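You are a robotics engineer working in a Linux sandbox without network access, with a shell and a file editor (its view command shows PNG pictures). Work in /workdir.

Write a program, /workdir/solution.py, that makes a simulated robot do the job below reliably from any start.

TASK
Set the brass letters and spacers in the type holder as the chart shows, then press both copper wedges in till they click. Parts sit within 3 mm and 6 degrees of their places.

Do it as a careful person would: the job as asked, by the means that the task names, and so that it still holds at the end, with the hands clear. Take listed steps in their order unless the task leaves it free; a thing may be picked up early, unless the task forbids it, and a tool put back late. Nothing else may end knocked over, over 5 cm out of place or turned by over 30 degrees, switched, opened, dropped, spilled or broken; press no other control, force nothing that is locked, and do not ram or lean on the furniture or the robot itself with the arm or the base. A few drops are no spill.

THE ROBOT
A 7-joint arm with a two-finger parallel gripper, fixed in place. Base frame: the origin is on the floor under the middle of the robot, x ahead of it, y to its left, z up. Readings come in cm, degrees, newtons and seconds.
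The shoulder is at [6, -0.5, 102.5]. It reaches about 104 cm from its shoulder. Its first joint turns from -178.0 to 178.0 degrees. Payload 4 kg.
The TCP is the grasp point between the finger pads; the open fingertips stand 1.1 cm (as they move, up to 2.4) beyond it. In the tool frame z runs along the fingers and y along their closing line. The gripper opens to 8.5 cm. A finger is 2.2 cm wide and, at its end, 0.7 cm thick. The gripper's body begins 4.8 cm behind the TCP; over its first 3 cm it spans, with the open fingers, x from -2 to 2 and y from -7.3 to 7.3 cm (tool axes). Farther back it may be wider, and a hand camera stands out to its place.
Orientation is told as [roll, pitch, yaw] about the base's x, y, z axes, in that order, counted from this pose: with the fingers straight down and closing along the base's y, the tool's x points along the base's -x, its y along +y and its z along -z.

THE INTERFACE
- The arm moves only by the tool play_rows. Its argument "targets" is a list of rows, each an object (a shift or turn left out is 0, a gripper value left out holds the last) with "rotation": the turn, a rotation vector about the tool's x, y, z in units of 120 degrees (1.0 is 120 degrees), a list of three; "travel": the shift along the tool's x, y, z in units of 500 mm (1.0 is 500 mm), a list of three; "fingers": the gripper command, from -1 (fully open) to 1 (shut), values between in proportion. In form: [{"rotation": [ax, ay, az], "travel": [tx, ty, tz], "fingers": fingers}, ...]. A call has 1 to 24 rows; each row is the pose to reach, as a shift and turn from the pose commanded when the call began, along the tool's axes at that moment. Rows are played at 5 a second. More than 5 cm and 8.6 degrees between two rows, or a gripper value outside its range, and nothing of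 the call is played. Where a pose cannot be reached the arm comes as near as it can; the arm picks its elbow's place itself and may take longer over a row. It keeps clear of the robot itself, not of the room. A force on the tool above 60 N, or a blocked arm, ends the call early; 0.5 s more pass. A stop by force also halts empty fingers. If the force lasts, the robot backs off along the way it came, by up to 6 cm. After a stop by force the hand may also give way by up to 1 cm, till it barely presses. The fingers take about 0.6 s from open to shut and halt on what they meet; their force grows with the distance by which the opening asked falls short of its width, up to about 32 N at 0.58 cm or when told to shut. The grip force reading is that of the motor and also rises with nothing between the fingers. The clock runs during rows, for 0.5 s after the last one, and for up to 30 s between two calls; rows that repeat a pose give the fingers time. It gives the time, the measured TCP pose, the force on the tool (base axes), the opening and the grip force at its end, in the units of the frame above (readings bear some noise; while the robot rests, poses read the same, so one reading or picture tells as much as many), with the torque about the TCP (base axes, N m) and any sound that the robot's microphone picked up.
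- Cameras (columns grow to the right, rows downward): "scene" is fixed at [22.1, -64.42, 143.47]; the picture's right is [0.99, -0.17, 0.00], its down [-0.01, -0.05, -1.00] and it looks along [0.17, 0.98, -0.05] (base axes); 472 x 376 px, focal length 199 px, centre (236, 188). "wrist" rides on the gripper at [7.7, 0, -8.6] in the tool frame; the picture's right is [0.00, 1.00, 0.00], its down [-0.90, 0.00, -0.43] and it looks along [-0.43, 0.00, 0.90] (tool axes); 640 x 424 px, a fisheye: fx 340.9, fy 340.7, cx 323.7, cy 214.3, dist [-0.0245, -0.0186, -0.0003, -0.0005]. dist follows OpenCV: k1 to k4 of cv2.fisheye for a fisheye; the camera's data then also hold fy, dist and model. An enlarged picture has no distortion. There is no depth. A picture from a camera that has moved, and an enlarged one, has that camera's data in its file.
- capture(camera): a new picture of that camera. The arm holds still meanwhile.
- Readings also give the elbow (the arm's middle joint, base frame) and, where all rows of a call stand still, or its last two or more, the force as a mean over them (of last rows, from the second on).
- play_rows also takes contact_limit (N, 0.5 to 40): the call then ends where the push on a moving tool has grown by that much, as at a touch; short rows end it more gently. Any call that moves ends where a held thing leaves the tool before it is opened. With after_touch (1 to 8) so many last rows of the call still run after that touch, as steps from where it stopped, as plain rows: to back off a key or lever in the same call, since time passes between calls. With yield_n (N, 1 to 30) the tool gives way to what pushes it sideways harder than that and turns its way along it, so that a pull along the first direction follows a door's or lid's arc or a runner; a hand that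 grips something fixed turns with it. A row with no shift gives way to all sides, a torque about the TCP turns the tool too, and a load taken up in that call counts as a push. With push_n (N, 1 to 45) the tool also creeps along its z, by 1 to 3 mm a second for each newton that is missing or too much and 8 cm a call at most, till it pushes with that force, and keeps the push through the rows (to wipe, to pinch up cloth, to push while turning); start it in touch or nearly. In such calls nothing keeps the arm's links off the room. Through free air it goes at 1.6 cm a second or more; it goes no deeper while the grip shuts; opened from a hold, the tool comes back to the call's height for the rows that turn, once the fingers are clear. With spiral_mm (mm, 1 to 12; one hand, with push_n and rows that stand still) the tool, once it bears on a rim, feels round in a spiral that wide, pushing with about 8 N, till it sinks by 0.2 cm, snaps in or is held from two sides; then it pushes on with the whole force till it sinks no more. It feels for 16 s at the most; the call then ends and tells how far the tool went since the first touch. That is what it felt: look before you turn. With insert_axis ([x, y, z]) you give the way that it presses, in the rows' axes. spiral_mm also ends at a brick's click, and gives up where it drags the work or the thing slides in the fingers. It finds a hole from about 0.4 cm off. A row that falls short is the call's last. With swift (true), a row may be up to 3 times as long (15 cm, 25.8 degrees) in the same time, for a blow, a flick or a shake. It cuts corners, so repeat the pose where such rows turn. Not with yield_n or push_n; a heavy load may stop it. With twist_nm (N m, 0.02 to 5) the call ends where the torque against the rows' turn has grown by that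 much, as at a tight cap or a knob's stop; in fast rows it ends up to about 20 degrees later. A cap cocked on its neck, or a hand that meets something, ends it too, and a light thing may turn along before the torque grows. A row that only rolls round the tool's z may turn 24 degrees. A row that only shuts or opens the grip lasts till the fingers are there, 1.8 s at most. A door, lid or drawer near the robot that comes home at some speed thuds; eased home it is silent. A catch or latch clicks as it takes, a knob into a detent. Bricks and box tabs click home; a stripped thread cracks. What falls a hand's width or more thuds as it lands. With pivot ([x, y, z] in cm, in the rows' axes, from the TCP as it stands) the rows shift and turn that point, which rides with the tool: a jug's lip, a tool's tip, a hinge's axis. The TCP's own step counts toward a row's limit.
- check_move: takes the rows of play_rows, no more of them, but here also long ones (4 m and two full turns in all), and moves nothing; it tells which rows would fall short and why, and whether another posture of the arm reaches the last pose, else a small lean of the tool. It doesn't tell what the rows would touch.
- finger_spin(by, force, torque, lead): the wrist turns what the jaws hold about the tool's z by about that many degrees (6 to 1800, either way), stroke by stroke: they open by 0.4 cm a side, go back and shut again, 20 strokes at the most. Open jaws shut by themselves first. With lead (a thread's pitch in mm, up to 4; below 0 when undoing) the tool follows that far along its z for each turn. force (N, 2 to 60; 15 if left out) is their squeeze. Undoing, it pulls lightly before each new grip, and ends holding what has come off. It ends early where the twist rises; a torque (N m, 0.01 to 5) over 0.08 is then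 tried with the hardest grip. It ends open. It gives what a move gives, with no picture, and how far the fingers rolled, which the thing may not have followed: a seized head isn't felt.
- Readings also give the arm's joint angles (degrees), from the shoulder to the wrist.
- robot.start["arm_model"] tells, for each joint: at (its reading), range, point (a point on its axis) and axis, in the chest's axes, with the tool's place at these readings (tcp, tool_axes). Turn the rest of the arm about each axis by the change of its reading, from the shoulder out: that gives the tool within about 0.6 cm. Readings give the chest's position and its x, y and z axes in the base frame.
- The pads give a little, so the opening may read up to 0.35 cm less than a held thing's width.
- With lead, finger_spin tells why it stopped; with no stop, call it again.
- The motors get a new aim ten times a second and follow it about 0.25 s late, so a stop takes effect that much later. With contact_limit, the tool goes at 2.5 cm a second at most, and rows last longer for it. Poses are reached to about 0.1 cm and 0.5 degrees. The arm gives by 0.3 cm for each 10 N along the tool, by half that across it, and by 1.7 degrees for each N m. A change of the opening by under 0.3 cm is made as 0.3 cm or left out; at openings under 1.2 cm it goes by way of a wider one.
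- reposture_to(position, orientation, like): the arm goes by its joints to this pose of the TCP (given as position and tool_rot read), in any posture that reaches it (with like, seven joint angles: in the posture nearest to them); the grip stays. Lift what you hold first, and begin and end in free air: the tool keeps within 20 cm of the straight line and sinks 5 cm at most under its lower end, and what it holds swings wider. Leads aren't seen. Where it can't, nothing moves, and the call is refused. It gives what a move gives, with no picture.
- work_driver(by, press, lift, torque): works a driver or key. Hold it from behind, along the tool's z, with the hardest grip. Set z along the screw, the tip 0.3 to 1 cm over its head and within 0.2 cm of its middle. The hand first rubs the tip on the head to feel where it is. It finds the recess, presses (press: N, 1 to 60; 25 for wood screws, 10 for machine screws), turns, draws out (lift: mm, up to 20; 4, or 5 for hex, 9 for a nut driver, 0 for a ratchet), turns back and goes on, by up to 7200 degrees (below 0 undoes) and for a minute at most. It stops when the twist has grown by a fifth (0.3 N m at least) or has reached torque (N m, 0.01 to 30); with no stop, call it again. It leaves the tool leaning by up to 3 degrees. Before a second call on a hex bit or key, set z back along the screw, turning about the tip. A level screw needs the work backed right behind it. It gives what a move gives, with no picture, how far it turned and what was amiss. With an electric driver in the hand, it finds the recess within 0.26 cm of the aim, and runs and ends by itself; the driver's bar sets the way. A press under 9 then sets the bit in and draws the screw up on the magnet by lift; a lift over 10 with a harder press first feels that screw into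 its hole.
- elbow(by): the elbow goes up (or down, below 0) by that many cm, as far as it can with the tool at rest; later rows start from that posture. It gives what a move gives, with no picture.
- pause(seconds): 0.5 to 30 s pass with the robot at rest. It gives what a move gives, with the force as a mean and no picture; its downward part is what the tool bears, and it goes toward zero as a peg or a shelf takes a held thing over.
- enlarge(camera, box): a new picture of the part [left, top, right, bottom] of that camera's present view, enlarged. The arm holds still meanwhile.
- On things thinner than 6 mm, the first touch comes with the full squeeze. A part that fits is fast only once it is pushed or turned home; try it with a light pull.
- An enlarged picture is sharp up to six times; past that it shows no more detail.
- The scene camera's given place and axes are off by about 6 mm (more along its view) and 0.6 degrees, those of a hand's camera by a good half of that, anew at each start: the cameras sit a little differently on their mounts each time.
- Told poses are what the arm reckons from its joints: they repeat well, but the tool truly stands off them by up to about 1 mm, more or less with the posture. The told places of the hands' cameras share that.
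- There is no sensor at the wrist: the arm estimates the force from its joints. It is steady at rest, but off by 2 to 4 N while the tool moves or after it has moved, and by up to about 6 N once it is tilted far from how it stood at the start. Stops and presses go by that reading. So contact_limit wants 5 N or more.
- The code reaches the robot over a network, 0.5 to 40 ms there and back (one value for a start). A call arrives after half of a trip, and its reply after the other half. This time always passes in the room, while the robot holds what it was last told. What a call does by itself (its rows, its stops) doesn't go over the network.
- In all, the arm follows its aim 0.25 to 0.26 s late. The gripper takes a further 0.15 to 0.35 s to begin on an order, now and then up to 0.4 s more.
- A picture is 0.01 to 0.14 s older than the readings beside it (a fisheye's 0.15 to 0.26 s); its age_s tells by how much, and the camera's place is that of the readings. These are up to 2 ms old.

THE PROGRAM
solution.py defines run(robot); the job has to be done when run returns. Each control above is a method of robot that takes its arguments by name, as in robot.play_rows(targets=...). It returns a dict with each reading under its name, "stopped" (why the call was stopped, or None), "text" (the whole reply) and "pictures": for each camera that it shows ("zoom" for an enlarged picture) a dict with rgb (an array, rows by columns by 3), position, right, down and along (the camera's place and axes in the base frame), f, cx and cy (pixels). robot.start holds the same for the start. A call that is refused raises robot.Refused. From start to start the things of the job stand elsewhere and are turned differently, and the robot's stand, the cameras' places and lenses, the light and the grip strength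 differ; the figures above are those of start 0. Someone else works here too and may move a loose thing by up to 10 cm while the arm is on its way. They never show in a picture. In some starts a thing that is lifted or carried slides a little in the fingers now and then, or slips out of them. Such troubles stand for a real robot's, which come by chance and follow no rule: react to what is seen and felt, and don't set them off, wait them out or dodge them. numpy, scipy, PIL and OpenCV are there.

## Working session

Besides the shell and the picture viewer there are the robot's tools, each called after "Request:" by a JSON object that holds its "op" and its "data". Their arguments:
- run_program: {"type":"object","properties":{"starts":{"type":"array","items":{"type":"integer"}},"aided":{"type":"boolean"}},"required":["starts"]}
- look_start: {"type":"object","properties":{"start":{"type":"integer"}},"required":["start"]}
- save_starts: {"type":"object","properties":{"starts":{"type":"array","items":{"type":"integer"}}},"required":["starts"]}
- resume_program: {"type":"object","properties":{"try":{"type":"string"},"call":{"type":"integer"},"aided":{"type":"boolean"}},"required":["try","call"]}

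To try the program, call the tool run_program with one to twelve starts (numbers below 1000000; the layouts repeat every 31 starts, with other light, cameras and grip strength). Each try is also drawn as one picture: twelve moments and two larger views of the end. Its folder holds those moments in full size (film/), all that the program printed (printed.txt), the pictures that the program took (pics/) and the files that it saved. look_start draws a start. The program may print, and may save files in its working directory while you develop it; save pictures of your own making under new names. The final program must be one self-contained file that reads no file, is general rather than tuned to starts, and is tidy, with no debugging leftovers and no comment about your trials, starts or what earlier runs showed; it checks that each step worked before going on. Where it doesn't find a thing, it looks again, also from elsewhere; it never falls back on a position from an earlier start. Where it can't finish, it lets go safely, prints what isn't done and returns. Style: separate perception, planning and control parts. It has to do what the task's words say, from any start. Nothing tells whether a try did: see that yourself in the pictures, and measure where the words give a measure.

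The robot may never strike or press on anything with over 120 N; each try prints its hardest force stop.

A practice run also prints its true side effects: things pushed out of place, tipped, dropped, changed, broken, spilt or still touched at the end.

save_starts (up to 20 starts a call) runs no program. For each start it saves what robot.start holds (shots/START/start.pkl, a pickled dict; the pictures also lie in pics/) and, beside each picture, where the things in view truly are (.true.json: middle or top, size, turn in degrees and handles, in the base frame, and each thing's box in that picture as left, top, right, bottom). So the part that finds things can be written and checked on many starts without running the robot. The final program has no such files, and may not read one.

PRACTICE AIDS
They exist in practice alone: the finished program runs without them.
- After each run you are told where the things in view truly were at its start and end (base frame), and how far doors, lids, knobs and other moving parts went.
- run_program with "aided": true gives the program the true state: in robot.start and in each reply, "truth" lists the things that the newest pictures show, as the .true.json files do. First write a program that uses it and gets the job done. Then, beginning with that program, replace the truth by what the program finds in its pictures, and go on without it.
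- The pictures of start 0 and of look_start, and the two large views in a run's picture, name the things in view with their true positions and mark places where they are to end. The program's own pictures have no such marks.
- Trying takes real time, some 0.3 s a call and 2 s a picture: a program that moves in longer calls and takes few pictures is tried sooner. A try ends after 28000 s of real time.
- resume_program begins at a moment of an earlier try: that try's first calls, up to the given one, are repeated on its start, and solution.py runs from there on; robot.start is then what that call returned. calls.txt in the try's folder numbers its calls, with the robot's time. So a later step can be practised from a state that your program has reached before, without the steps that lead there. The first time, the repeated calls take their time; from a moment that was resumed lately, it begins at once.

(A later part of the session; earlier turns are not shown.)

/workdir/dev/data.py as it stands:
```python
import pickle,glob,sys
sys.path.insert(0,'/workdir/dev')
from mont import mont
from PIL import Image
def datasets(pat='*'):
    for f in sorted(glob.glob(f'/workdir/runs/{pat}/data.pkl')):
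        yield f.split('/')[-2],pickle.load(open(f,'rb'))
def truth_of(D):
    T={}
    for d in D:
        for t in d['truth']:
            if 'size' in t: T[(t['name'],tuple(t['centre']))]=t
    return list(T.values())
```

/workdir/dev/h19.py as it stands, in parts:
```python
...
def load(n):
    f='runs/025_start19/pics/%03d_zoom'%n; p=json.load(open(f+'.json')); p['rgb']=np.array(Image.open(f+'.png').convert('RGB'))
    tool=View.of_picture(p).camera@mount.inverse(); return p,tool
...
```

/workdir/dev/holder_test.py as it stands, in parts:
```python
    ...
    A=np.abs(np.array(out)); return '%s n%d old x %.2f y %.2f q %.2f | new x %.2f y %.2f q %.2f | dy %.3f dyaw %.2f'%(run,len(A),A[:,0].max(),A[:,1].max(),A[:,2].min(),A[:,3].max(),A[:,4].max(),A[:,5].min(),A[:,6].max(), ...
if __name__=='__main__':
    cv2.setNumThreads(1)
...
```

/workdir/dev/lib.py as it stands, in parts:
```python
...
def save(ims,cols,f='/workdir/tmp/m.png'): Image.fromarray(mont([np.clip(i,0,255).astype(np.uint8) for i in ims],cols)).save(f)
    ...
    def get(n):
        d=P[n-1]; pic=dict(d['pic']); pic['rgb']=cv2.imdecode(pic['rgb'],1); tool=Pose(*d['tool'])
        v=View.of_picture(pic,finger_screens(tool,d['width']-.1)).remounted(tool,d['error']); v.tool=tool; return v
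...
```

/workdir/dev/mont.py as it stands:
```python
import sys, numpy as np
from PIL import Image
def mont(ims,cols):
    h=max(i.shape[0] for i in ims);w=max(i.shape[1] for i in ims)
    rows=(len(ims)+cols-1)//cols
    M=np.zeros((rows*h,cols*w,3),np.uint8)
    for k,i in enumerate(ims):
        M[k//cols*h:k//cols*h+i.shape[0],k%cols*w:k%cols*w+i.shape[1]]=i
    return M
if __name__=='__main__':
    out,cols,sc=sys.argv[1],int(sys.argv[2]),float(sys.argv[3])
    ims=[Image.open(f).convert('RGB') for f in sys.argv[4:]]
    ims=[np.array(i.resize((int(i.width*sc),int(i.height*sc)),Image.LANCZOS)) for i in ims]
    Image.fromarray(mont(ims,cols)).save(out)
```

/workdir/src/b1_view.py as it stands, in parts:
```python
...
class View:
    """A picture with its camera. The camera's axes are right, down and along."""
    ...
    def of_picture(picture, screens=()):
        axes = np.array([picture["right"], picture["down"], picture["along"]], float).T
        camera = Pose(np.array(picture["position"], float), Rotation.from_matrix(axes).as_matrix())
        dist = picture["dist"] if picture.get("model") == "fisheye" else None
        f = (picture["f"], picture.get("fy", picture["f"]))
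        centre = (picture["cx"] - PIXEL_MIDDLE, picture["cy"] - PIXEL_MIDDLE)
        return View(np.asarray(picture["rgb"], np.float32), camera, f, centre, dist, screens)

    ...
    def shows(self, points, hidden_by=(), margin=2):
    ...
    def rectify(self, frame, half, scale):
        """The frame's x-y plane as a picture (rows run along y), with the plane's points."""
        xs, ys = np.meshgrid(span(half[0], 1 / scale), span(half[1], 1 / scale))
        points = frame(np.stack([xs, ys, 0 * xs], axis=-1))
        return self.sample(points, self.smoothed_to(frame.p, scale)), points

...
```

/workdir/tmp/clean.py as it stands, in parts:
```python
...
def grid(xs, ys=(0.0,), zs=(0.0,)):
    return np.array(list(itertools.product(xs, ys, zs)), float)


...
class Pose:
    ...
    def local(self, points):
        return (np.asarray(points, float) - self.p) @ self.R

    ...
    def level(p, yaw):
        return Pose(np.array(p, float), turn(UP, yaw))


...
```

```bash
cd /workdir && sed -n 330,527p src/c_plan.py; ls dev; ls shots/27 shots/27/pics; python3 -c "
import json;d=json.load(open('shots/27/pics/000_scene.true.json'));print(type(d)); print(str(d)[:900])"
```

```text
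        return [choice[1:] for choice in sorted(choices, key=lambda choice: choice[0])]

    def key_poses(self, first, via, last):
        """Two ways through a point: turning all along, or turning there with the fingers straight down."""
        before, after = level_distance(first, via), level_distance(via, last)
        middle = first + (last - first) * (before + 1) / (before + after + 2)
        middle[:2] = via[:2]
        yield [first, middle, last]
        yaws = [end[3] + wrap(self.reach.facing(via) - self.reach.facing(end[:3])) for end in (first, last)]
        yield [first, *(np.array([*middle[:3], yaw, 0.0]) for yaw in yaws), last]

    def workable(self, tool, width, obstacles, load=None, margin=0.2):
        """The widest of some openings with which the hand can come down to a pose and shut on nothing else, or None."""
        shut = round(grip_width(load) if load else width, 1)
        if self.reach.allows(tool) and self.reach.allows(self.hover(tool, shut, load, CRUISE)):
            if obstacles.clearance(tool, shut) > margin / 2:
                openings = (round(width + extra, 1) for extra in (1.6, 1.1, 0.7))
                return next((opening for opening in openings if obstacles.clearance(tool, opening) > margin), None)
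        return None

    def entry(self, slot):
        """Where along its channel a part is let down: a little clear of the row, or in the middle of the last gap."""
        end = self.bench.row_end(slot.y)
        return end + slot.kind.width / 2 + min(self.ENTRY_GAP, (CHANNEL_HALF[0] - end - slot.kind.width) / 2)

    def insertion(self, part, slot, obstacles):
        """A grasp from above that can set an upright part in its slot. The pads keep clear of the part before it."""
        if not part.upright or part.kind is not slot.kind:
            return None
        moves, fixtures = [], Obstacles(self.bench.fixtures(), self.bench.floor)
        grip = np.array([PAD_HALF_WIDTH + 0.1 - part.kind.width / 2, 0,
                         self.TIP_OVER_FOOT + tip_length(PART_DEPTH) - part.kind.height / 2])
        for spin, side in itertools.product((0, 180) if part.kind.reversible else (0,), (0, 180)):
            pose = Pose.level(part.pose.p, part.pose.yaw + spin)
            tool = tool_pose(pose(grip), pose.yaw + side)
            move = Move(Part(part.kind, tool.inverse() @ pose), self.workable(tool, PART_DEPTH, obstacles), tool)
            over_slot = move.tool_for(slot.part_at(self.bench.holder, self.entry(slot), self.ENTRY_LIFT))
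            if move.opening and self.reach.allows(over_slot) and fixtures.clearance(over_slot, 3.0) > 1:
                rolls = [self.reach.joints(pose)[0][6] for pose in (tool, over_slot)]
                cost = abs(rolls[0] - rolls[1]) + abs(rolls[0]) - 200 * move.opening - 100 * (side == 180)
                moves.append((cost, move))
        return min(moves, key=lambda entry: entry[0])[1] if moves else None

    def grasps(self, part, obstacles, tilts, daring=False):
        """Grasps on two opposite faces of a part: those with much pad on it and with the earlier of the tilts first.

        Daring grasps may be askew, shallow and close to other things.
        """
        options = []
        heights = np.arange(2 * part.half_height - 0.28, 0.3, -0.14) if daring else (0.35, 0.75, 1.25)
        skews, steepest, least = ((0, 12, -12, 24, -24), 0.6, 0.25) if daring else ((0,), 0.3, 0.7)
        for axis, side, skew in itertools.product(np.flatnonzero(np.abs(part.pose.R[2]) < steepest), (-90, 90), skews):
            normal = part.pose.R[:, axis]
            closing = turn(UP, heading(normal) + skew)[:, 0]
            pose = Pose(part.pose.p, Rotation.align_vectors([closing], [normal])[0].as_matrix() @ part.pose.R)
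            yaw, width = heading(closing) + side, 2 * part.kind.half[axis]
            extent = 2 * np.abs(closing @ part.pose.R) @ part.kind.half
            for tilt, ahead, height in itertools.product(tilts, (0, -0.3, 0.3, -0.8, 0.8), heights):
                tip = part.pose.p + turn(UP, yaw)[:, 0] * ahead
                tip[2] = part.bottom + height + PAD_HALF_WIDTH * abs(np.sin(np.radians(tilt)))
                R = tool_pose(tip, yaw, tilt).R
                tool = Pose(tip - R[:, 2] * tip_length(width), R)
                load = Part(part.kind, tool.inverse() @ pose)
                cover = pad_cover(load, width)
                if cover > least:
                    flaws = 0.15 * tilts.index(tilt) + abs(ahead) / 5 + angle_between(closing, normal) / 30
                    options.append((min(cover, 1.8) - flaws, tool, load, extent))
        for _, tool, load, extent in sorted(options, key=lambda entry: -entry[0]):
            if opening := self.workable(tool, extent, obstacles, load, 0.05 if daring else 0.2):
                yield Move(load, opening, tool)

    @staticmethod
    def resting_tilts(load):
        """The tool's tilts at which its load can rest flat, each with how upright it then is, from -1 to 1."""
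        axis, found = load.pose.R[:, int(np.argmin(np.abs(load.pose.R[1])))], []
        for tilt in wrap(-heading((axis[2], axis[0])), 90) + np.array([-90, 0, 90]):
            up = tool_pose(UP, 0, tilt).R[2]
            clearance = (hand_points(round(grip_width(load), 1)) @ up).min() - (load.box.corners() @ up).min()
            if -42 < tilt < 66 and clearance > 0.28:
                found.append((tilt, round(up @ load.pose.R[:, 2])))
        return found

    def free_places(self, near, but=None):
        """Places to put a part down, with their floors' heights: roomy, well on the bench and in easy reach."""
        places = self.bench.frame(grid(*(np.arange(low, high, 1.5) for low, high in WORK_AREA.T)))
        inside, apart = self.bench.inside(places), self.bench.apart(places, but)
        free = np.min([apart - 1, *(box.distance(places + UP * 0.7) for box in self.bench.fixtures())], axis=0)
        radius = np.linalg.norm((places - self.reach.shoulder)[:, :2], axis=1)
        costs = (0.15 * np.linalg.norm((places - near)[:, :2], axis=1)
                 + 0.05 * np.linalg.norm(places - self.bench.holder.p, axis=1)
                 + 0.5 * np.maximum(np.abs(radius - 52) - 7, 0)
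                 - np.minimum(free, 5) - np.minimum(inside, self.WELL_INSIDE + 1))
        chosen = []
        for index in np.argsort(costs):
            place = places[index]
            if free[index] > 2.2 and inside[index] > 2 and all(level_distance(place, other) > 4 for other, _ in chosen):
                chosen.append((place, self.bench.floors(place, 1e-6)[0]))
                if len(chosen) == 8:
                    break
        return chosen

    def placements(self, load, tilt, places, obstacles):
        """Ways to leave the load at one of some places."""
        for (place, floor), angle in itertools.product(places, (90, -90, 60, -60, 120, -120, 30, -30, 0)):
            R = tool_pose(place, self.reach.facing(place) + angle, tilt).R
            goal = Part.resting(load.kind, R @ load.pose.R, place, floor)
            opening = self.workable(goal.pose @ load.pose.inverse(), grip_width(load), obstacles, load)
            if opening and opening > grip_width(load) + 1:
                yield goal

    def disposal(self, load, tilt, places, obstacles):
        """Any way to leave the load: as upright as it can be put, or else as the tool holds it at this tilt."""
        flat = [tilt for tilt, _ in sorted(self.resting_tilts(load), key=lambda entry: -entry[1])]
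        return next((goal for tilt in [*flat, tilt] for goal in self.placements(load, tilt, places, obstacles)), None)

    def turnings(self, part, obstacles):
        """Grasps with which a part can be put down more upright than it is, each with the tool's tilt for that."""
        before = round(part.pose.R[2, 2])
        for move in self.grasps(part, obstacles, self.TURNING_TILTS):
            yield from ((move, tilt) for tilt, upright in self.resting_tilts(move.load) if upright > before)

    def shifts(self, part, obstacles):
        """Grasps with which a part can be put down elsewhere, no less upright than it is."""
        before = round(part.pose.R[2, 2])
        for move in self.grasps(part, obstacles, self.SHIFTING_TILTS):
            yield from ((move, tilt) for tilt, upright in self.resting_tilts(move.load) if upright >= before)

    def drag(self, spot, obstacles):
        """The pull that gets a part farthest from all else, and not out toward the bench's edges."""
        bench, part, options = self.bench, spot.part, []
        corners = part.box.corners()
        footprint = np.vstack([(corners + np.roll(corners, shift, axis=0)) / 2 for shift in range(3)])
        footprint[:, 2] = corners[:, 2].min() + 0.25
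        least_gap = min(0.2, bench.gap_around(spot, footprint) - 0.15)
        least_inside = min(1.0, bench.inside(part.pose.p) - 0.3)
        top = np.array([*part.pose.p[:2], corners[:, 2].max() + tip_length(0)])
        for angle, length in itertools.product(range(0, 360, 20), (2.5, 4.0)):
            way = turn(UP, angle)[:, 0] * length
            gaps = [bench.gap_around(spot, footprint + way * share) for share in (0.1, 0.25, 0.5, 0.75, 1.0)]
            if min(gaps) > least_gap and gaps[-1] > 0.8 and bench.inside(part.pose.p + way) > least_inside:
                options.append((min(gaps[-1], 3.0) - 0.1 * length, way))
        options.sort(key=lambda entry: -entry[0])
        for (_, way), ahead, spin in itertools.product(options, (0, 0.4), (0, 180, 90, 270)):
            tool = tool_pose(top + way / np.linalg.norm(way) * ahead, level_heading(part.pose) + spin)
            if all(self.reach.allows(pose) and obstacles.clearance(pose.shifted(UP * -0.1), 0.0) > 0.05
                   for pose in (tool, tool.shifted(way / 2), tool.shifted(way))):
                return Drag(tool, way)
        return None

    def rescue(self, spot, places, obstacles):
        """For a part that is hemmed in: a drag while that has not been tried twice, else a daring grasp."""
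        part = spot.part
        if not spot.leaning and self.bench.gap_around(spot, part.pose.p) > 5:
            return None
        drag = self.drag(spot, obstacles) if self.bench.beside_holder(part.pose.p) > 0.3 else None
        if drag and spot.drags < 2:
            return drag
        for move in itertools.islice(self.grasps(part, obstacles, (0, 25, -20), daring=True), 6):
            if goal := self.disposal(move.load, tool_angles(move.tool)[1], places, obstacles):
                return Move(move.load, move.opening, move.tool, goal)
        return drag

    def next_move(self, spot, slot):
        """What brings a part nearer to its slot: setting it, else turning it up, else putting it where that works.

        With no slot, the part is only put out of the way.
        """
        part, obstacles = spot.part, self.bench.obstacles(spot)
        if slot and not spot.leaning and (move := self.insertion(part, slot, obstacles)):
            return move

        def leads_on(goal):
            if not slot:
                return True
            if goal.upright:
                return self.insertion(Part(slot.kind, goal.pose), slot, obstacles)
            return next(self.turnings(goal, obstacles), None)

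        places = self.free_places(part.pose.p, spot)
        ways = [self.shifts(part, obstacles)]
        if slot and not part.upright:
            ways.insert(0, self.turnings(part, obstacles))
        for options in ways:
            for move, tilt in itertools.islice(options, 24):
                goals = itertools.islice(self.placements(move.load, tilt, places, obstacles), 18)
                if goal := next(filter(leads_on, goals), None):
                    return Move(move.load, move.opening, move.tool, goal)
        return self.rescue(spot, places, obstacles)


def interpolate(keys, step, angle_step):
    """Rows of x, y, z, yaw and tilt that lead through some such keys in steps no longer than those given."""
    rows = [keys[0]]
    for start, end in zip(keys, keys[1:]):
        shift, spin = np.linalg.norm((end - start)[:3]), np.linalg.norm((end - start)[3:])
        count = np.ceil(max(shift / step, spin / angle_step, 1))
        rows += list(np.linspace(start, end, int(count) + 1)[1:])
    return rows
base0.py
base1.py
build.sh
cal_test.py
clean.py
collect.py
colour2.py
colour_stats.py
data.py
dims.py
dims2.py
dims3.py
drag_test.py
ed.py
edge_test.py
events.py
exp_row.py
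exp_touch.py
exp_wedge.py
first_test.py
h19.py
held_data.py
held_lib.py
held_show.py
held_test.py
held_test2.py
holder_test.py
inject.py
lib.py
lint.py
measure.py
mont.py
plan_test.py
seat_stats.py
seat_test.py
show.sh
spots_test.py
trace.py
util.py
shots/27:
pics
start.pkl

shots/27/pics:
000_scene.json
000_scene.png
000_scene.true.json
000_wrist.json
000_wrist.png
000_wrist.true.json
<class 'dict'>
{'time_s': 0.0, 'things': [{'name': 'type holder', 'centre': [42.4, 29.7, 89.5], 'size': [22.6, 8.4, 2.0], 'yaw': 126.0, 'tilt': 0, 'foot_top_z': [88.5, 90.5], 'box': [192, 179, 226, 234]}, {'name': 'spacer', 'centre': [29.0, 58.2, 89.5], 'size': [1.4, 1.8, 2.0], 'yaw': -46.0, 'tilt': 0, 'foot_top_z': [88.5, 90.5], 'box': [139, 294, 150, 303]}, {'name': 'letter d block', 'centre': [40.9, 49.8, 89.7], 'size': [1.5, 1.8, 2.3], 'yaw': 114.0, 'tilt': 0, 'foot_top_z': [88.5, 90.8], 'box': [149, 239, 159, 248]}, {'name': 'letter n block', 'centre': [57.4, 12.3, 90.2], 'size': [1.8, 1.8, 2.3], 'yaw': -79.0, 'tilt': 0, 'foot_top_z': [89.0, 91.3], 'box': [216, 158, 222, 165]}, {'name': 'letter a block', 'centre': [35.1, 56.0, 89.7], 'size': [2.0, 1.8, 2.3], 'yaw': -40.0, 'tilt': 0, 'foot_top_z': [88.5, 90.8], 'box': [137, 268, 148, 279]}, {'name': 'letter h block', 'centre': [57.1, 1.9, 89.7], 's
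```

```bash
cd /workdir && sed -n 1,75p src/b3_parts.py; cat runs/027_start337/pics/039_wrist.json; cat dev/build.sh
```

```text
def find_trays(views, palette, frame, half, floor):
    """Poses of the felt-lined trays on the patch of bench around a level frame."""
    scale, felt, weight = 3, 0.0, 1e-6
    for view in views:
        rgb, points = view.rectify(Pose.level((*frame.p[:2], floor + TRAY_FLOOR), frame.yaw), half, scale)
        sight = view.camera.p - points
        steep = view.shows(points) * (sight[..., 2] / np.linalg.norm(sight, axis=-1)) ** 6
        felt, weight = felt + steep * palette.felt(rgb), weight + steep
    felt = cv2.morphologyEx((felt / weight > 0.5).astype(np.uint8), cv2.MORPH_OPEN, np.ones((5, 5), np.uint8))
    trays = []
    for contour in cv2.findContours(felt, cv2.RETR_EXTERNAL, cv2.CHAIN_APPROX_NONE)[0]:
        edge = points[contour[:, 0, 1], contour[:, 0, 0], :2].astype(np.float32)
        middle, sides, yaw = cv2.minAreaRect(edge)
        if np.all(np.abs(np.sort(sides)[::-1] / 2 - TRAY_HALF + TRAY_RIM_WIDTH) < 1.2):
            trays.append(Pose.level((*middle, floor), yaw + 90 * (sides[0] < sides[1])))
    return trays


SPOT_HEIGHT = 1.4


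@dataclass(eq=False)
class Spot:
    """Something on the bench with the colour of one of the metals; part is set once it has been examined."""
    place: np.ndarray
    metal: str
    strength: float
    part: Part = None
    leaning: bool = False
    doubtful: bool = False
    pending: bool = True
    looks: int = 0
    drags: int = 0

    @staticmethod
    def over(part, floor):
        return Spot(np.array([*part.pose.p[:2], floor + SPOT_HEIGHT]), part.kind.metal, 1.0)

    def forget(self):
        self.part, self.pending = None, True

    @property
    def promise(self):
        """Grey things abound, so a steel spot counts for less."""
        return self.strength - 0.25 * (self.metal == "steel")


def find_spots(view, palette, frame, half, hidden_by, holder):
    """Blobs of a part's size that stand out in a metal's colour, around a frame on the bench."""
    scale = 5
    rgb, points = view.rectify(frame.shifted(UP * SPOT_HEIGHT), half, scale)
    ground = view.camera.p + (points - view.camera.p) * (1 + SPOT_HEIGHT / (view.camera.p[2] - points[..., 2:]))
    shown = view.shows(ground, hidden_by)
    smooth = cv2.GaussianBlur(rgb, (0, 0), 0.7)
    around = cv2.medianBlur(rgb.astype(np.uint8), 6 * scale + 1)
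    light, red, yellow = np.array(palette.channels(smooth)) - palette.channels(around)
    pale, grey = palette.grey(smooth), holder_colour(view, holder, hidden_by)
    on_holder = 0.0 if grey is None else palette.steel_on(smooth, grey)
    on_bench = np.maximum(ramp(yellow, -0.05, -0.15) * ramp(light, -0.9, -0.5), ramp(light, 0.3, 0.5))
    over_holder = holder_boxes(holder)[0].grown(0.6).hides(view.camera.p, ground)
    brass, copper = palette.brass(rgb) * ramp(yellow, 0.15, 0.3), palette.copper(rgb) * ramp(red, 0.15, 0.3)
    wanted_and_unwanted = {
        "brass": (brass, 0.4 * brass),
        "copper": (copper, 0.4 * copper),
        "steel": (pale * np.where(over_holder, on_holder, on_bench),
                  1.5 * pale * np.where(over_holder, on_holder, 1.0)),
    }
    radius = np.linalg.norm(grid(span(3.2, 1 / scale), span(3.2, 1 / scale)), axis=1).reshape(33, 33)
    core, ring = np.exp(-(radius / 0.7) ** 2 / 2), (radius > 2.2) & (radius < 3.2)
    blobs = np.array([weighted_mean(wanted * shown, core) - weighted_mean(unwanted * shown, ring)
                      for wanted, unwanted in wanted_and_unwanted.values()])
    strongest = blobs.max(axis=0)
    return [Spot(points[at], list(wanted_and_unwanted)[int(np.argmax(blobs[:, at[0], at[1]]))], float(strongest[at]))
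{"position": [57.35, 7.79, 125.63], "right": [0.1476, -0.989, 0.0026], "down": [-0.9654, -0.1446, -0.2172], "along": [0.2153, 0.0296, -0.9762], "f": 340.9, "cx": 323.7, "cy": 214.3, "fy": 340.7, "dist": [-0.0245, -0.0186, -0.0003, -0.0005], "model": "fisheye", "age_s": 0.243}#!/bin/bash
cd /workdir && cat src/*.py dev/trace.py $1 > solution.py && python3 dev/lint.py solution.py; python3 -c "import ast;ast.parse(open('/workdir/solution.py').read())" && wc -l solution.py
```

```bash
cd /workdir && python3 -c "
from PIL import Image, ImageDraw
N=['003_wrist','035_wrist','043_wrist','049_wrist','051_wrist','416_wrist']
W=Image.new('RGB',(1920,2*424))
for i,n in enumerate(N):
    im=Image.open('runs/027_start337/pics/%s.png'%n).convert('RGB'); ImageDraw.Draw(im).text((4,4),n,fill='yellow'); W.paste(im,(i%3*640,i//3*424))
W.resize((1600,707)).save('tmp/m337b.png')
"; cat dev/lib.py dev/trace.py dev/inject.py dev/spots_test.py | cut -c1-220; ls runs/027_start337/pics/*.true.json 2>/dev/null | head -3; ls -d runs/*/pics/*.true.json | cut -d/ -f2 | sort | uniq -c
```

```text
import sys,glob,pickle; sys.path.insert(0,'/workdir/dev')
from data import *
import numpy as np; np.set_printoptions(suppress=True,precision=3,linewidth=160)
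exec(''.join(open(f).read() for f in sorted(glob.glob('/workdir/src/*.py'))+['/workdir/dev/trace.py']))
R0=np.diag([-1.,1,-1])
def tool_of(d): return Pose(np.array(d['position']),Rotation.from_euler('xyz',d['tool_rot'],degrees=True).as_matrix()@R0)
ERRS=pickle.load(open('/workdir/tmp/errs_free.pkl','rb'))
ZOFF={'010_start37':.2,'010_start35':-.18,'010_start42':-.1}
def view_of(name,d,cal=True):
    t=tool_of(d); v=View.of_picture(d['pic'],finger_screens(t,d['width']))
    return v.remounted(t,ERRS[name]) if cal else v
def true_holder(D):
    h=[t for t in truth_of(D) if t['name']=='type holder'][0]
    H=Pose.level(h['centre'],h['yaw']); return Pose(H([-4.25,0,1]),H.R)
def save(ims,cols,f='/workdir/tmp/m.png'): Image.fromarray(mont([np.clip(i,0,255).astype(np.uint8) for i in ims],cols)).save(f)
def draw(img,view,outline,pose,col=(0,255,0),hidden=()):
    m,px,sp,n=edge_pieces(view,outline,pose,hidden)
    for p,s in zip(px,sp): cv2.line(img,tuple(((p-s*.6)*16).astype(int)),tuple(((p+s*.6)*16).astype(int)),col,1,cv2.LINE_AA,4)
def load_pics(run):
    P=pickle.load(open(f'/workdir/runs/{run}/pics.pkl','rb'))
    def get(n):
        d=P[n-1]; pic=dict(d['pic']); pic['rgb']=cv2.imdecode(pic['rgb'],1); tool=Pose(*d['tool'])
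        v=View.of_picture(pic,finger_screens(tool,d['width']-.1)).remounted(tool,d['error']); v.tool=tool; return v
    return get
import re
def scout_of(run):
    get=load_pics(run); L=open(f'/workdir/runs/{run}/log.txt').read().split('\n')
    cal=[l for l in L if '] cal ' in l][-1]; n=[float(x) for x in re.findall(r'-?\d+\.?\d*(?:e-?\d+)?',cal.split('] cal')[1])]
    holder=Pose.level(n[6:9],n[9])
    p0=int(re.search(r'p(\d+)',[l for l in L if '] chart' in l][0]).group(1))
    pal=Palette(get(1)); chart=find_chart(get(p0-1),pal); chart=fit_chart(get(p0),chart)[0]
    sc=Scout.__new__(Scout); sc.bench=Bench(holder,chart); sc.palette=pal
    return sc,get,L


import pickle, time
SEAT = []
np.set_printoptions(suppress=True, precision=2, linewidth=170)
LOG, PICS = [], []
T0 = time.time()
CAP = [3000]
class OutOfTime(BaseException):
    pass
def TRACE(*a):
    LOG.append('[%d p%d] ' % (time.time() - T0, len(PICS)) + ' '.join(str(x) for x in a).replace('array(', '').replace('np.float64', ''))
def HEAR(reply):
    for line in reply["text"].split("\n"):
        if line.startswith(("heard", "out of", "stopped")) and "as much as was asked" not in line:
            TRACE("   >", reply["time"], line[:150])
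def KEEP(picture, arm, error):
    PICS.append(dict(pic={k: (cv2.imencode('.jpg', v, [cv2.IMWRITE_JPEG_QUALITY, 97, cv2.IMWRITE_JPEG_SAMPLING_FACTOR, cv2.IMWRITE_JPEG_SAMPLING_FACTOR_444])[1] if k == 'rgb' else v) for k, v in picture.items()}, tool=(a
    if time.time() - T0 > CAP[0] or len(PICS) > 700:
        CAP[0] = 1e9
        if not CAP[1:]:
            CAP.append(1)
            raise OutOfTime()
_run = run
def run(robot):
    try:
        _run(robot)
    except OutOfTime:
        print('OUT OF TIME')
    finally:
        open('log.txt', 'w').write('\n'.join(LOG))
        pickle.dump(PICS, open('pics.pkl', 'wb'))
        print('setbacks', [l.replace('SETBACK ', '')[:42] for l in LOG if 'SETBACK' in l][:9], 'real', int(time.time() - T0), 'pics', len(PICS))

_RNG = np.random.default_rng(int(time.time() * 1000) % 100000)
_LEFT = [6]
_pick = Handler.pick
def pick(self, spot, move, trusting):
    _pick(self, spot, move, trusting)
    b, arm = self.bench, self.arm
    if _LEFT[0] <= 0 or _RNG.random() > 0.33:
        return
    _LEFT[0] -= 1
    r, load = _RNG.random(), arm.load
    if r < 0.4:
        # set it down in a corner
        for _ in range(30):
            s = _RNG.choice([-1, 1])
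            p = b.holder((7 + _RNG.uniform(1.3, 1.6), s * _RNG.uniform(2.2, 2.5), 0))
            if b.apart(p) > 3.5:
                break
        else:
            return
        yaw = min((b.holder.yaw + 90 * k for k in range(4)), key=lambda y: abs(wrap(y - self.planner.reach.facing(p))))
        tool = tool_pose((*p[:2], b.floor), yaw, tool_angles(arm.tool)[1])
        tool = tool.shifted((p - tool(arm.load.pose.p)) * (1, 1, 0))
        if not self.pilot.travel(self.planner.hover(tool, arm.gap, arm.load)):
            return
        arm.feel(arm.tool.shifted(UP * -4.3), 0.2, 5)
        TRACE("INJECT corner", arm.load.kind.name, b.holder.local(p))
        arm.rise(0.3)
        arm.open_to(round(arm.gap + 0.35, 1))
        raise Dropped(load)
    if r < 0.75:
        p = b.holder((_RNG.uniform(-7.5, 7), _RNG.uniform(-4.5, 4.5), 0))
    else:
        t = b.trays[_RNG.integers(len(b.trays))]
        a = _RNG.uniform(-1, 1); s = np.sign(t.local(b.holder.p)[0])
        p = t((s * (9.6 + _RNG.uniform(-1, 1)), a * 6, 0))
    if b.inside(p) < 4 or b.gap_around(None, p * (1, 1, 0) + UP * (b.floor + 2.1)) < -5:
        _LEFT[0] += 1
        return
    yaw = self.planner.reach.facing(p) + _RNG.uniform(-90, 90) if _RNG.random() < 0.5 else b.holder.yaw + 180 * _RNG.integers(2) + _RNG.normal() * 8
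    tool = tool_pose((*p[:2], b.floor), yaw, _RNG.choice([0, 0, 15, 30]))
    tool = tool.shifted((p - tool(arm.load.pose.p)) * (1, 1, 0))
    if self.pilot.travel(self.planner.hover(tool, arm.gap, arm.load)):
        TRACE("INJECT", arm.load.kind.name, b.holder.local(p))
        arm.open_to(round(arm.gap + 0.9, 1))
        arm.opening = 0.0
        arm.play([arm.tool] * 3)
        raise Dropped(load)
Handler.pick = pick
exec(open('/workdir/dev/lib.py').read())
import re
for run in sys.argv[1:]:
    get=load_pics(run); L=open(f'/workdir/runs/{run}/log.txt').read().split('\n')
    cal=[l for l in L if '] cal ' in l][-1]; n=[float(x) for x in re.findall(r'-?\d+\.?\d*(?:e-?\d+)?',cal.split('] cal')[1])]
    holder=Pose.level(n[6:9],n[9])
    p0=int(re.search(r'p(\d+)',[l for l in L if '] chart' in l][0]).group(1)); p1=int(re.search(r'p(\d+)',[l for l in L if '] trays' in l][0]).group(1))
    pal=Palette(get(1)); chart=find_chart(get(p0-1),pal); chart=fit_chart(get(p0),chart)[0]
    b=Bench(holder,chart)
    true=[np.array([float(x) for x in re.findall(r'-?\d+\.?\d*',l.split("'spacer',")[1].split(']')[0])]) for l in L if 'exam steel' in l and 'spacer' in l and float(l.split()[-2])>0.78][:4]
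    sc=Scout.__new__(Scout); sc.bench=b; sc.palette=pal
    for k in range(p0+1,p1+1):
        v=get(k); t=v.on_level(v.centre,b.floor)
        b.add_spots(sc.spots_in(v,t,(24,22)))
    T=[s for s in b.spots if s.metal=='steel' and any(level_distance(s.place,t)<2 for t in true)]
    print(run,'true',[round(s.strength,2) for s in T],'phantom',[(round(s.strength,2),*b.frame.local(s.place)[:2].round().astype(int).tolist()) for s in b.spots if s.metal=='steel' and s not in T],'others',sorted(round(s
    # close views near the edge
    mx=[]
    for l in L:
        if ('gone steel' in l or 'exam steel' in l) and re.search(r' -2[89]\.',l):
            k=int(re.search(r'p(\d+)',l).group(1))-('exam' in l); v=get(k)
            if v.dist is None: continue
            t=v.on_level(v.centre,b.floor); mx.append(max([s.strength for s in sc.spots_in(v,t,(10,10)) if s.metal=='steel' and b.frame.local(s.place)[1]<-27.3],default=0))
            if len(mx)>25: break
    print('   close',np.round(mx,2))ls: cannot access 'runs/*/pics/*.true.json': No such file or directory
```

View /workdir/tmp/m337b.png

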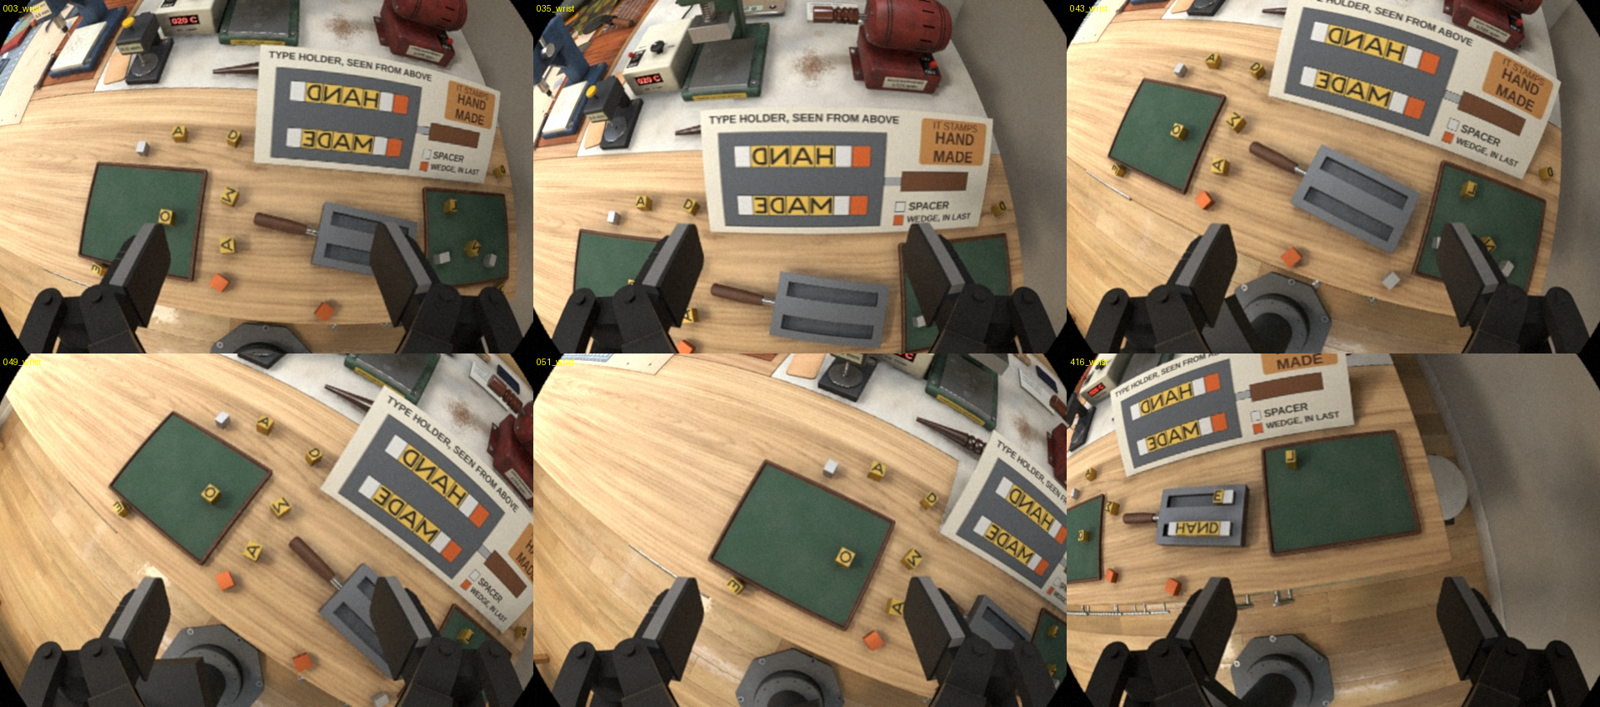

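```bash
cd /workdir && cat > dev/where.py <<'EOF'
exec(open('/workdir/dev/lib.py').read())
import json
def pics_of(run):
    for f in sorted(glob.glob(f'/workdir/runs/{run}/pics/*.json')):
        if 'scene' in f: continue
        j=json.load(open(f)); j['rgb']=np.array(Image.open(f[:-4]+'png').convert('RGB'))
        yield f.split('/')[-1][:-5],View.of_picture(j,[])
if __name__=='__main__':
    run=sys.argv[1]; p=np.array(eval(sys.argv[2]),float); half=float(sys.argv[3]); ims=[]
    for n,v in pics_of(run):
        fr=Pose.level(p,-45)
        rgb,pts=v.rectify(fr,(half,half),75/half)
        sh=v.shows(pts)
        if sh.mean()>0.6:
            im=np.clip(rgb*sh[...,None],0,255).astype(np.uint8)[::-1].copy(); cv2.putText(im,'%s z%.0f'%(n[:5],v.camera.p[2]-88.5),(2,12),0,0.4,(0,0,255),1); ims.append(im)
    print(len(ims)); save(ims[:40],10)
EOF
python3 dev/where.py 027_start337 "(44,52.5,90)" 9
```

```text
51
```

View /workdir/tmp/m.png

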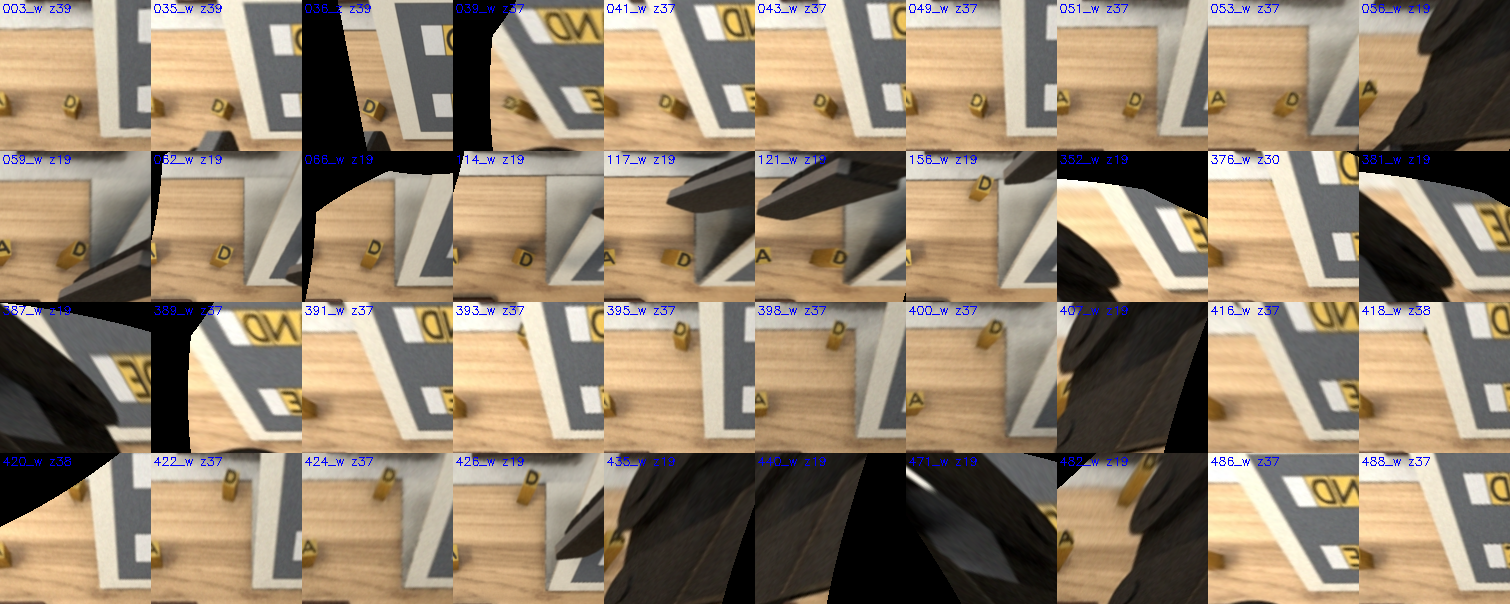

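```bash
cd /workdir && cat > dev/clutter.py <<'EOF'
exec(open('/workdir/dev/lib.py').read())
import json,collections
R=collections.defaultdict(list); P=[]
for d in sorted(glob.glob('/workdir/shots/*'),key=lambda s:int(s.split('/')[-1])):
    T={}
    for f in glob.glob(d+'/pics/*.true.json'):
        for t in json.load(open(f))['things']: T[(t['name'],tuple(t.get('centre',t.get('top',[0]))))]=t
    T=list(T.values()); c=[t for t in T if t['name']=='setting chart']; o=[t for t in T if t['name']=='letter o block']; l=[t for t in T if t['name']=='letter l block']
    if c: m=np.array(c[0]['centre'][:2])
    elif o: m=np.array(o[0]['centre'][:2])+(33.2,-10.6)
    elif l: m=np.array(l[0]['centre'][:2])+(0.8,15.4)
    else: print(d,'none'); continue
    F=Pose.level((*m,88.5),-45); F=Pose(F((-7.1,-0.7,0)),F.R)
    for t in T:
        if 'centre' not in t or 'size' not in t: continue
        s=np.array(t['size'])/2; C=F.local(Pose.level(t['centre'],t['yaw'])(grid((-1,1),(-1,1),(-1,1))*s))
        if any(w in t['name'] for w in ('letter','spacer','wedge')): P.append(F.local(t['centre']))
        else: R[t['name']].append((C[:,0].min(),C[:,0].max(),C[:,1].min(),C[:,2].max()))
for k,v in R.items():
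    v=np.array(v); print('%-28s n%2d x %6.1f..%6.1f ymin %5.1f..%5.1f top %5.1f'%(k,len(v),v[:,0].min(),v[:,1].max(),v[:,2].min(),v[:,2].max(),v[:,3].max()))
P=np.array(P); print(len(P),P.min(0),P.max(0),np.percentile(P[:,1],[50,75,90,95]))
pickle.dump(P,open('/workdir/tmp/part_places.pkl','wb'))
EOF
python3 dev/clutter.py; cat dev/data.py | head -30; cat dev/plan_test.py | cut -c1-200; cat dev/drag_test.py | cut -c1-200
```

```text
/workdir/shots/0 none
/workdir/shots/1 none
/workdir/shots/2 none
/workdir/shots/5 none
/workdir/shots/8 none
/workdir/shots/10 none
/workdir/shots/23 none
/workdir/shots/24 none
/workdir/shots/27 none
type holder                  n15 x  -16.2..  10.4 ymin -30.7..-18.3 top   2.0
type tray                    n 5 x  -39.5..  33.2 ymin -23.5..-23.4 top   0.9
setting chart                n 3 x  -12.9..  27.1 ymin  -5.9.. -5.9 top  11.2
211 [-46.29 -26.52   0.8 ] [36.23 -0.01  1.7 ] [-15.28  -9.06  -2.55  -1.17]
import pickle,glob,sys
sys.path.insert(0,'/workdir/dev')
from mont import mont
from PIL import Image
def datasets(pat='*'):
    for f in sorted(glob.glob(f'/workdir/runs/{pat}/data.pkl')):
        yield f.split('/')[-2],pickle.load(open(f,'rb'))
def truth_of(D):
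    T={}
    for d in D:
        for t in d['truth']:
            if 'size' in t: T[(t['name'],tuple(t['centre']))]=t
    return list(T.values())
exec(open('/workdir/dev/lib.py').read())
import time
st=pickle.load(open('shots/0/start.pkl','rb')); reach=Reach(st)
KN={k.name.lower():k for k in LETTERS}
def kind_of(n): return SPACER if n=='spacer' else WEDGE if 'wedge' in n else KN[n.split()[1]]
def bench_of(name,D):
    H=true_holder(D); views=[view_of(name,d) for d in D if d['tag']=='survey']; pal=Palette(views[2])
    ch=next(c for v in views[2:]+views if (c:=find_chart(v,pal)))
    b=Bench(H,ch); b.trays=find_trays(views,pal,Pose.level(b.frame((-9,-14,0)),ch.yaw),(53,18),b.floor)
    for t in truth_of(D):
        if t['size'][0]<3:
            k=kind_of(t['name']); R=turn(UP,t['yaw'])@(turn(EY,90) if t['tilt']>45 else np.eye(3))
            p=Part.resting(k,R,t['centre'],t['foot_top_z'][0]); b.spots.append(Spot(np.array([*p.pose.p[:2],89.9]),k.metal,1,p,pending=False))
    b.borne=[s.place for s in b.spots]
    return b
if __name__=='__main__':
  for name,D in datasets():
    b=bench_of(name,D); pl=Planner(reach,b); out=[]; t0=time.time()
    for s in list(b.spots):
        if s.part.kind.name in 'LO': continue
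        slot=Slot(s.part.kind,0,-2.1525); orig=s.part; seq=''
        start=next(pl.viewpoints(b.holder.p,20,[reach.facing(b.holder.p)],(0,50)))
        vp=next(pl.viewpoints(s.place,20,[reach.facing(s.place)+o for o in (0,25,-25,50,-50,80,-80)],(0,48,12,38)),None)
        if vp is None or pl.path(start,reach.joints(start)[0][6],vp,8.5,None) is None: seq+='!view'
        for k in range(4):
            t1=time.time(); m=pl.next_move(s,slot)
            if m is None: seq+='X'; break
            h=pl.hover(m.tool,m.opening)
            if pl.path(start,reach.joints(start)[0][6],h,m.opening,None) is None: seq+='!p1'
            w=round(grip_width(m.load),1); b.spots.remove(s); LO=pl.lift_off(m.tool,w,m.load); b.spots.append(s); h=LO[-1]
            if b.inside(s.place)<4: seq+='<%.0f:%.1f,%.0f>'%(b.inside(s.place),LO[0].p[2]-m.tool.p[2],level_distance(h.p,m.tool.p))
            g=pl.hover(m.tool_for(m.goal),w,m.load) if m.goal else m.tool_for(slot.part_at(b.holder,-3,pl.ENTRY_LIFT))
            b.spots.remove(s); P=pl.path(h,reach.joints(h)[0][6],g,w,m.load); b.spots.append(s)
            if P is None: seq+='!p2'
            if time.time()-t1>3: seq+='(%.0fs)'%(time.time()-t1)
            if not isinstance(m,Move) or not m.goal: seq+='I'; break
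            seq+='%s%d'%('f' if m.goal.upright!=s.part.upright else 'm',round(tool_angles(m.tool)[1])); s.part=m.goal; s.place=m.goal.pose.p
        s.part=orig; s.place=orig.pose.p; out.append(orig.kind.name[0]+':'+seq)
    print(name,len(b.trays),' '.join(out),'%.0fs'%(time.time()-t0))
src=open('/workdir/dev/plan_test.py').read().split("if __name__")[0]; exec(src)
rng=np.random.default_rng(0)
for i,(name,D) in enumerate(datasets()):
    if i%3!=int(sys.argv[1]): continue
    b=bench_of(name,D); pl=Planner(reach,b); out=[]
    for trial in range(8):
        k=rng.choice([SPACER,WEDGE,*LETTERS[:4]]); rest=RESTING_TURNS[rng.integers(4)]
        for _ in range(300):
            if trial<3: loc=(7+rng.uniform(0.9,1.8),rng.choice([-1,1])*rng.uniform(1.9,2.8),0); p=b.holder(loc)
            elif trial<6:
                t=b.trays[rng.integers(2)]; loc=(rng.choice([-1,1])*rng.uniform(7.6,8.2),rng.choice([-1,1])*rng.uniform(5.6,6.3),0); p=t(loc)
            else: loc=(rng.uniform(-9,9),rng.choice([-1,1])*rng.uniform(5.0,5.8),0); p=b.holder(loc)
            part=Part.resting(k,turn(UP,rng.uniform(0,360))@rest,p,b.floors(p,1e-6)[0])
            s=Spot(np.array([*p[:2],b.floor+1.4]),k.metal,1,part,pending=False)
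            c=part.box.corners(); c[:,2]=c[:,2].min()+.2
            if 0<b.gap_around(None,c) and b.gap_around(None,c.mean(0))>.7: break
        b.spots.append(s); seq=''; t0=time.time(); slot=Slot(k,0,-2.1525)
        for n in range(7):
            m=pl.next_move(s,slot)
            if m is None:
                seq+='X'; print('X',b.holder.local(part.pose.p),level_heading(part.pose)-b.holder.yaw,b.inside(part.pose.p),b.frame.local(p),[round(b.gap_around(s,part.pose.p+turn(UP,a)[:,0]*2.5),1) f
            if isinstance(m,Drag):
                seq+='d'; s.drags+=1; s.part=Part(k,s.part.pose.shifted(m.way)); s.place=s.place+m.way; continue
            if not m.goal: seq+='I'; break
            seq+='f' if round(m.goal.pose.R[2,2])!=round(s.part.pose.R[2,2]) else 'm'; s.part=m.goal; s.place=m.goal.pose.p
        b.spots.remove(s); out.append('%s%d:%s(%.0f)'%(k.name[0],RESTING_TURNS.index(rest) if False else [i for i,r in enumerate(RESTING_TURNS) if r is rest][0],seq,time.time()-t0))
    print(name,' '.join(out))
```

```bash
cd /workdir && cat src/d_control.py
```

```text
# ======================================================================================
# Control
# ======================================================================================


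class Setback(Exception):
    """A step didn't work out; the job can recover and try again."""


class Dropped(Setback):
    """The held part has left the fingers."""

    def __init__(self, part):
        super().__init__("a part slipped out of the fingers")
        self.metal = part.kind.metal


class Arm:
    """The arm and its gripper. load is the held part in the tool's frame."""
    MOST_ROWS, ROW_SHIFT, ROW_TURN = 24, 4.2, 7.8

    def __init__(self, robot):
        self.robot, self.opening, self.load, self.clicks = robot, FULL_OPENING, None, 0
        self.note(robot.start)

    def note(self, reply):
        R = Rotation.from_euler("xyz", reply["tool_rot"], degrees=True).as_matrix() @ FINGERS_DOWN
        self.tool, self.width = Pose(np.array(reply["position"], float), R), reply["width"]
        self.joints = np.array(reply["joint angles"], float)
        sounds = [line for line in reply["text"].split("\n") if line.startswith("heard")]
        self.clicks += any("snap" in sound or "click" in sound for sound in sounds)
        HEAR(reply)

    def play(self, poses, **limits):
        """Goes through the poses, a row for each. Tells whether it got to the end."""
        for first in range(0, len(poses), self.MOST_ROWS):
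            rows = []
            for pose in poses[first:first + self.MOST_ROWS]:
                step = self.tool.inverse() @ pose
                rows.append({"travel": (step.p / 50).tolist(), "fingers": 1 - 2 * self.opening / FULL_OPENING,
                             "rotation": (Rotation.from_matrix(step.R).as_rotvec(degrees=True) / 120).tolist()})
            reply = self.robot.play_rows(targets=rows, **limits)
            self.note(reply)
            if self.load and (self.width < 0.9 or "left the tool" in reply["text"]):
                lost, self.load = self.load, None
                raise Dropped(lost)
            if reply["stopped"] or "out of reach" in reply["text"]:
                return False
        return True

    def follow(self, poses, step=ROW_SHIFT, rest=0, **limits):
        """Goes straight from pose to pose in rows no longer than step, and rests for some rows at the end."""
        rows = []
        for start, end in zip([self.tool, *poses], poses):
            shift, spin = end.p - start.p, Rotation.from_matrix(end.R @ start.R.T).as_rotvec()
            count = int(np.ceil(max(np.linalg.norm(shift) / step, np.degrees(np.linalg.norm(spin)) / self.ROW_TURN, 1)))
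            rows += [start.nudged(np.concatenate([shift, spin]) * (k + 1) / count) for k in range(count)]
        return self.play(rows + rows[-1:] * rest, **limits)

    def feel(self, goal, step, force=8):
        """Goes toward a pose, but stops at a touch. Gives the distance that is left."""
        self.follow([goal], step, contact_limit=force)
        return float(np.linalg.norm(goal.p - self.tool.p))

    def settle(self, goal, within=0.03):
        """Takes up what the arm lacks of a pose near by."""
        for _ in range(4):
            if np.linalg.norm(goal.p - self.tool.p) < within and np.abs(goal.R - self.tool.R).max() < 0.007:
                return
            self.follow([goal], 1.0, rest=1)

    def rise(self, by):
        self.follow([self.tool.shifted(UP * by)], 1.2)

    def open_to(self, opening):
        self.opening, self.load = opening, None
        for _ in range(3):
            self.play([self.tool] * 4)
            if abs(self.width - opening) < 0.45:
                return

    def grip(self, load, tolerance):
        """Shuts the fingers. Tells whether they have closed on something as wide as the load."""
        self.opening = 0.0
        self.play([self.tool] * 5)
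        self.load = load if self.width > 0.9 else None
        return abs(self.width - grip_width(load)) < tolerance

    @property
    def gap(self):
        """How far the pads stand apart, or soon will."""
        return round(grip_width(self.load), 1) if self.load else self.opening

    def push(self, force):
        self.play([self.tool] * 6, push_n=force)

    def reposture(self, goal, like):
        angles = Rotation.from_matrix(goal.R @ FINGERS_DOWN).as_euler("xyz", degrees=True)
        self.note(self.robot.reposture_to(position=goal.p.tolist(), orientation=angles.tolist(), like=like.tolist()))


class WristCamera:
    """Takes pictures and gives them as views, with the error of the camera's mount taken out."""
    SHARPEST = 6

    def __init__(self, robot, arm):
        self.robot, self.arm, self.error = robot, arm, np.zeros(6)
        self.lens = View.of_picture(robot.start["pictures"]["wrist"])
        self.mount = arm.tool.inverse() @ self.lens.camera

    def view_of(self, picture):
        screens = finger_screens(self.arm.tool, self.arm.width - 0.1)
        KEEP(picture, self.arm, self.error)
        return View.of_picture(picture, screens).remounted(self.arm.tool, self.error)

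    def wide(self):
        return self.view_of(self.robot.capture(camera="wrist")["pictures"]["wrist"])

    def close_up(self, point, half):
        """An enlarged picture of what lies within so many cm of a point."""
        lens = View(self.lens.rgb, self.arm.tool @ self.mount, self.lens.f, self.lens.centre, self.lens.dist)
        size = np.array(lens.rgb.shape[1::-1])
        reach = int(np.clip(half * lens.scale(point), size[0] / self.SHARPEST / 2, size[1] / 2))
        middle = np.clip(np.round(lens.project(point)).astype(int), reach, size - reach)
        box = [*(middle - reach).tolist(), *(middle + reach).tolist()]
        return self.view_of(self.robot.enlarge(camera="wrist", box=box)["pictures"]["zoom"])


class Pilot:
    """Takes the arm through free air on planned paths."""

    def __init__(self, arm, planner):
        self.arm, self.planner = arm, planner

    def clear(self):
        """Raises the hand over all that stands on the bench."""
        height = self.planner.hover(self.arm.tool, self.arm.gap, self.arm.load).p[2] - self.arm.tool.p[2]
        if height > 0.3:
            self.arm.rise(height)

    def travel(self, goal):
        """Goes to a pose in free air. Tells whether there was a way."""
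        arm = self.arm
        self.clear()
        path = self.planner.path(arm.tool, arm.joints[6], goal, max(arm.gap, round(arm.width, 1)), arm.load)
        if path is None:
            TRACE("no path", arm.tool.p, np.round(tool_angles(arm.tool)), goal.p, np.round(tool_angles(goal)))
            return False
        if not arm.follow(path, rest=2):
            raise Setback("the arm was stopped on its way")
        return True

    def go(self, goal):
        if not self.travel(goal):
            raise Setback("there is no clear way for the arm")

    def look_at(self, target, distance, yaws, tilts):
        """Brings the camera to see a point from so far, at the first of some yaws and tilts that can be reached."""
        self.restore_posture()
        viewpoints = self.planner.viewpoints(target, distance, yaws, tilts, self.arm.gap, self.arm.load)
        return any(self.travel(tool) for tool in itertools.islice(viewpoints, 3))

    def restore_posture(self):
        """Brings the joints back to the planner's kind of posture, if they have strayed from it."""
        arm, reach = self.arm, self.planner.reach
        strayed = np.abs(arm.joints - reach.joints(arm.tool)[0])
        if strayed[2] < 50 and strayed[4:].max() < 70 and reach.allows(arm.tool, 1.0):
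            return
        TRACE("reposture", arm.joints, reach.joints(arm.tool)[0])
        arm.rise(max(0.0, self.planner.bench.floor + 16 - arm.tool.p[2]))
        home = lookout(reach, reach.facing(self.planner.bench.holder.p) + 180, 0)
        arm.reposture(home, reach.joints(home)[0])
```

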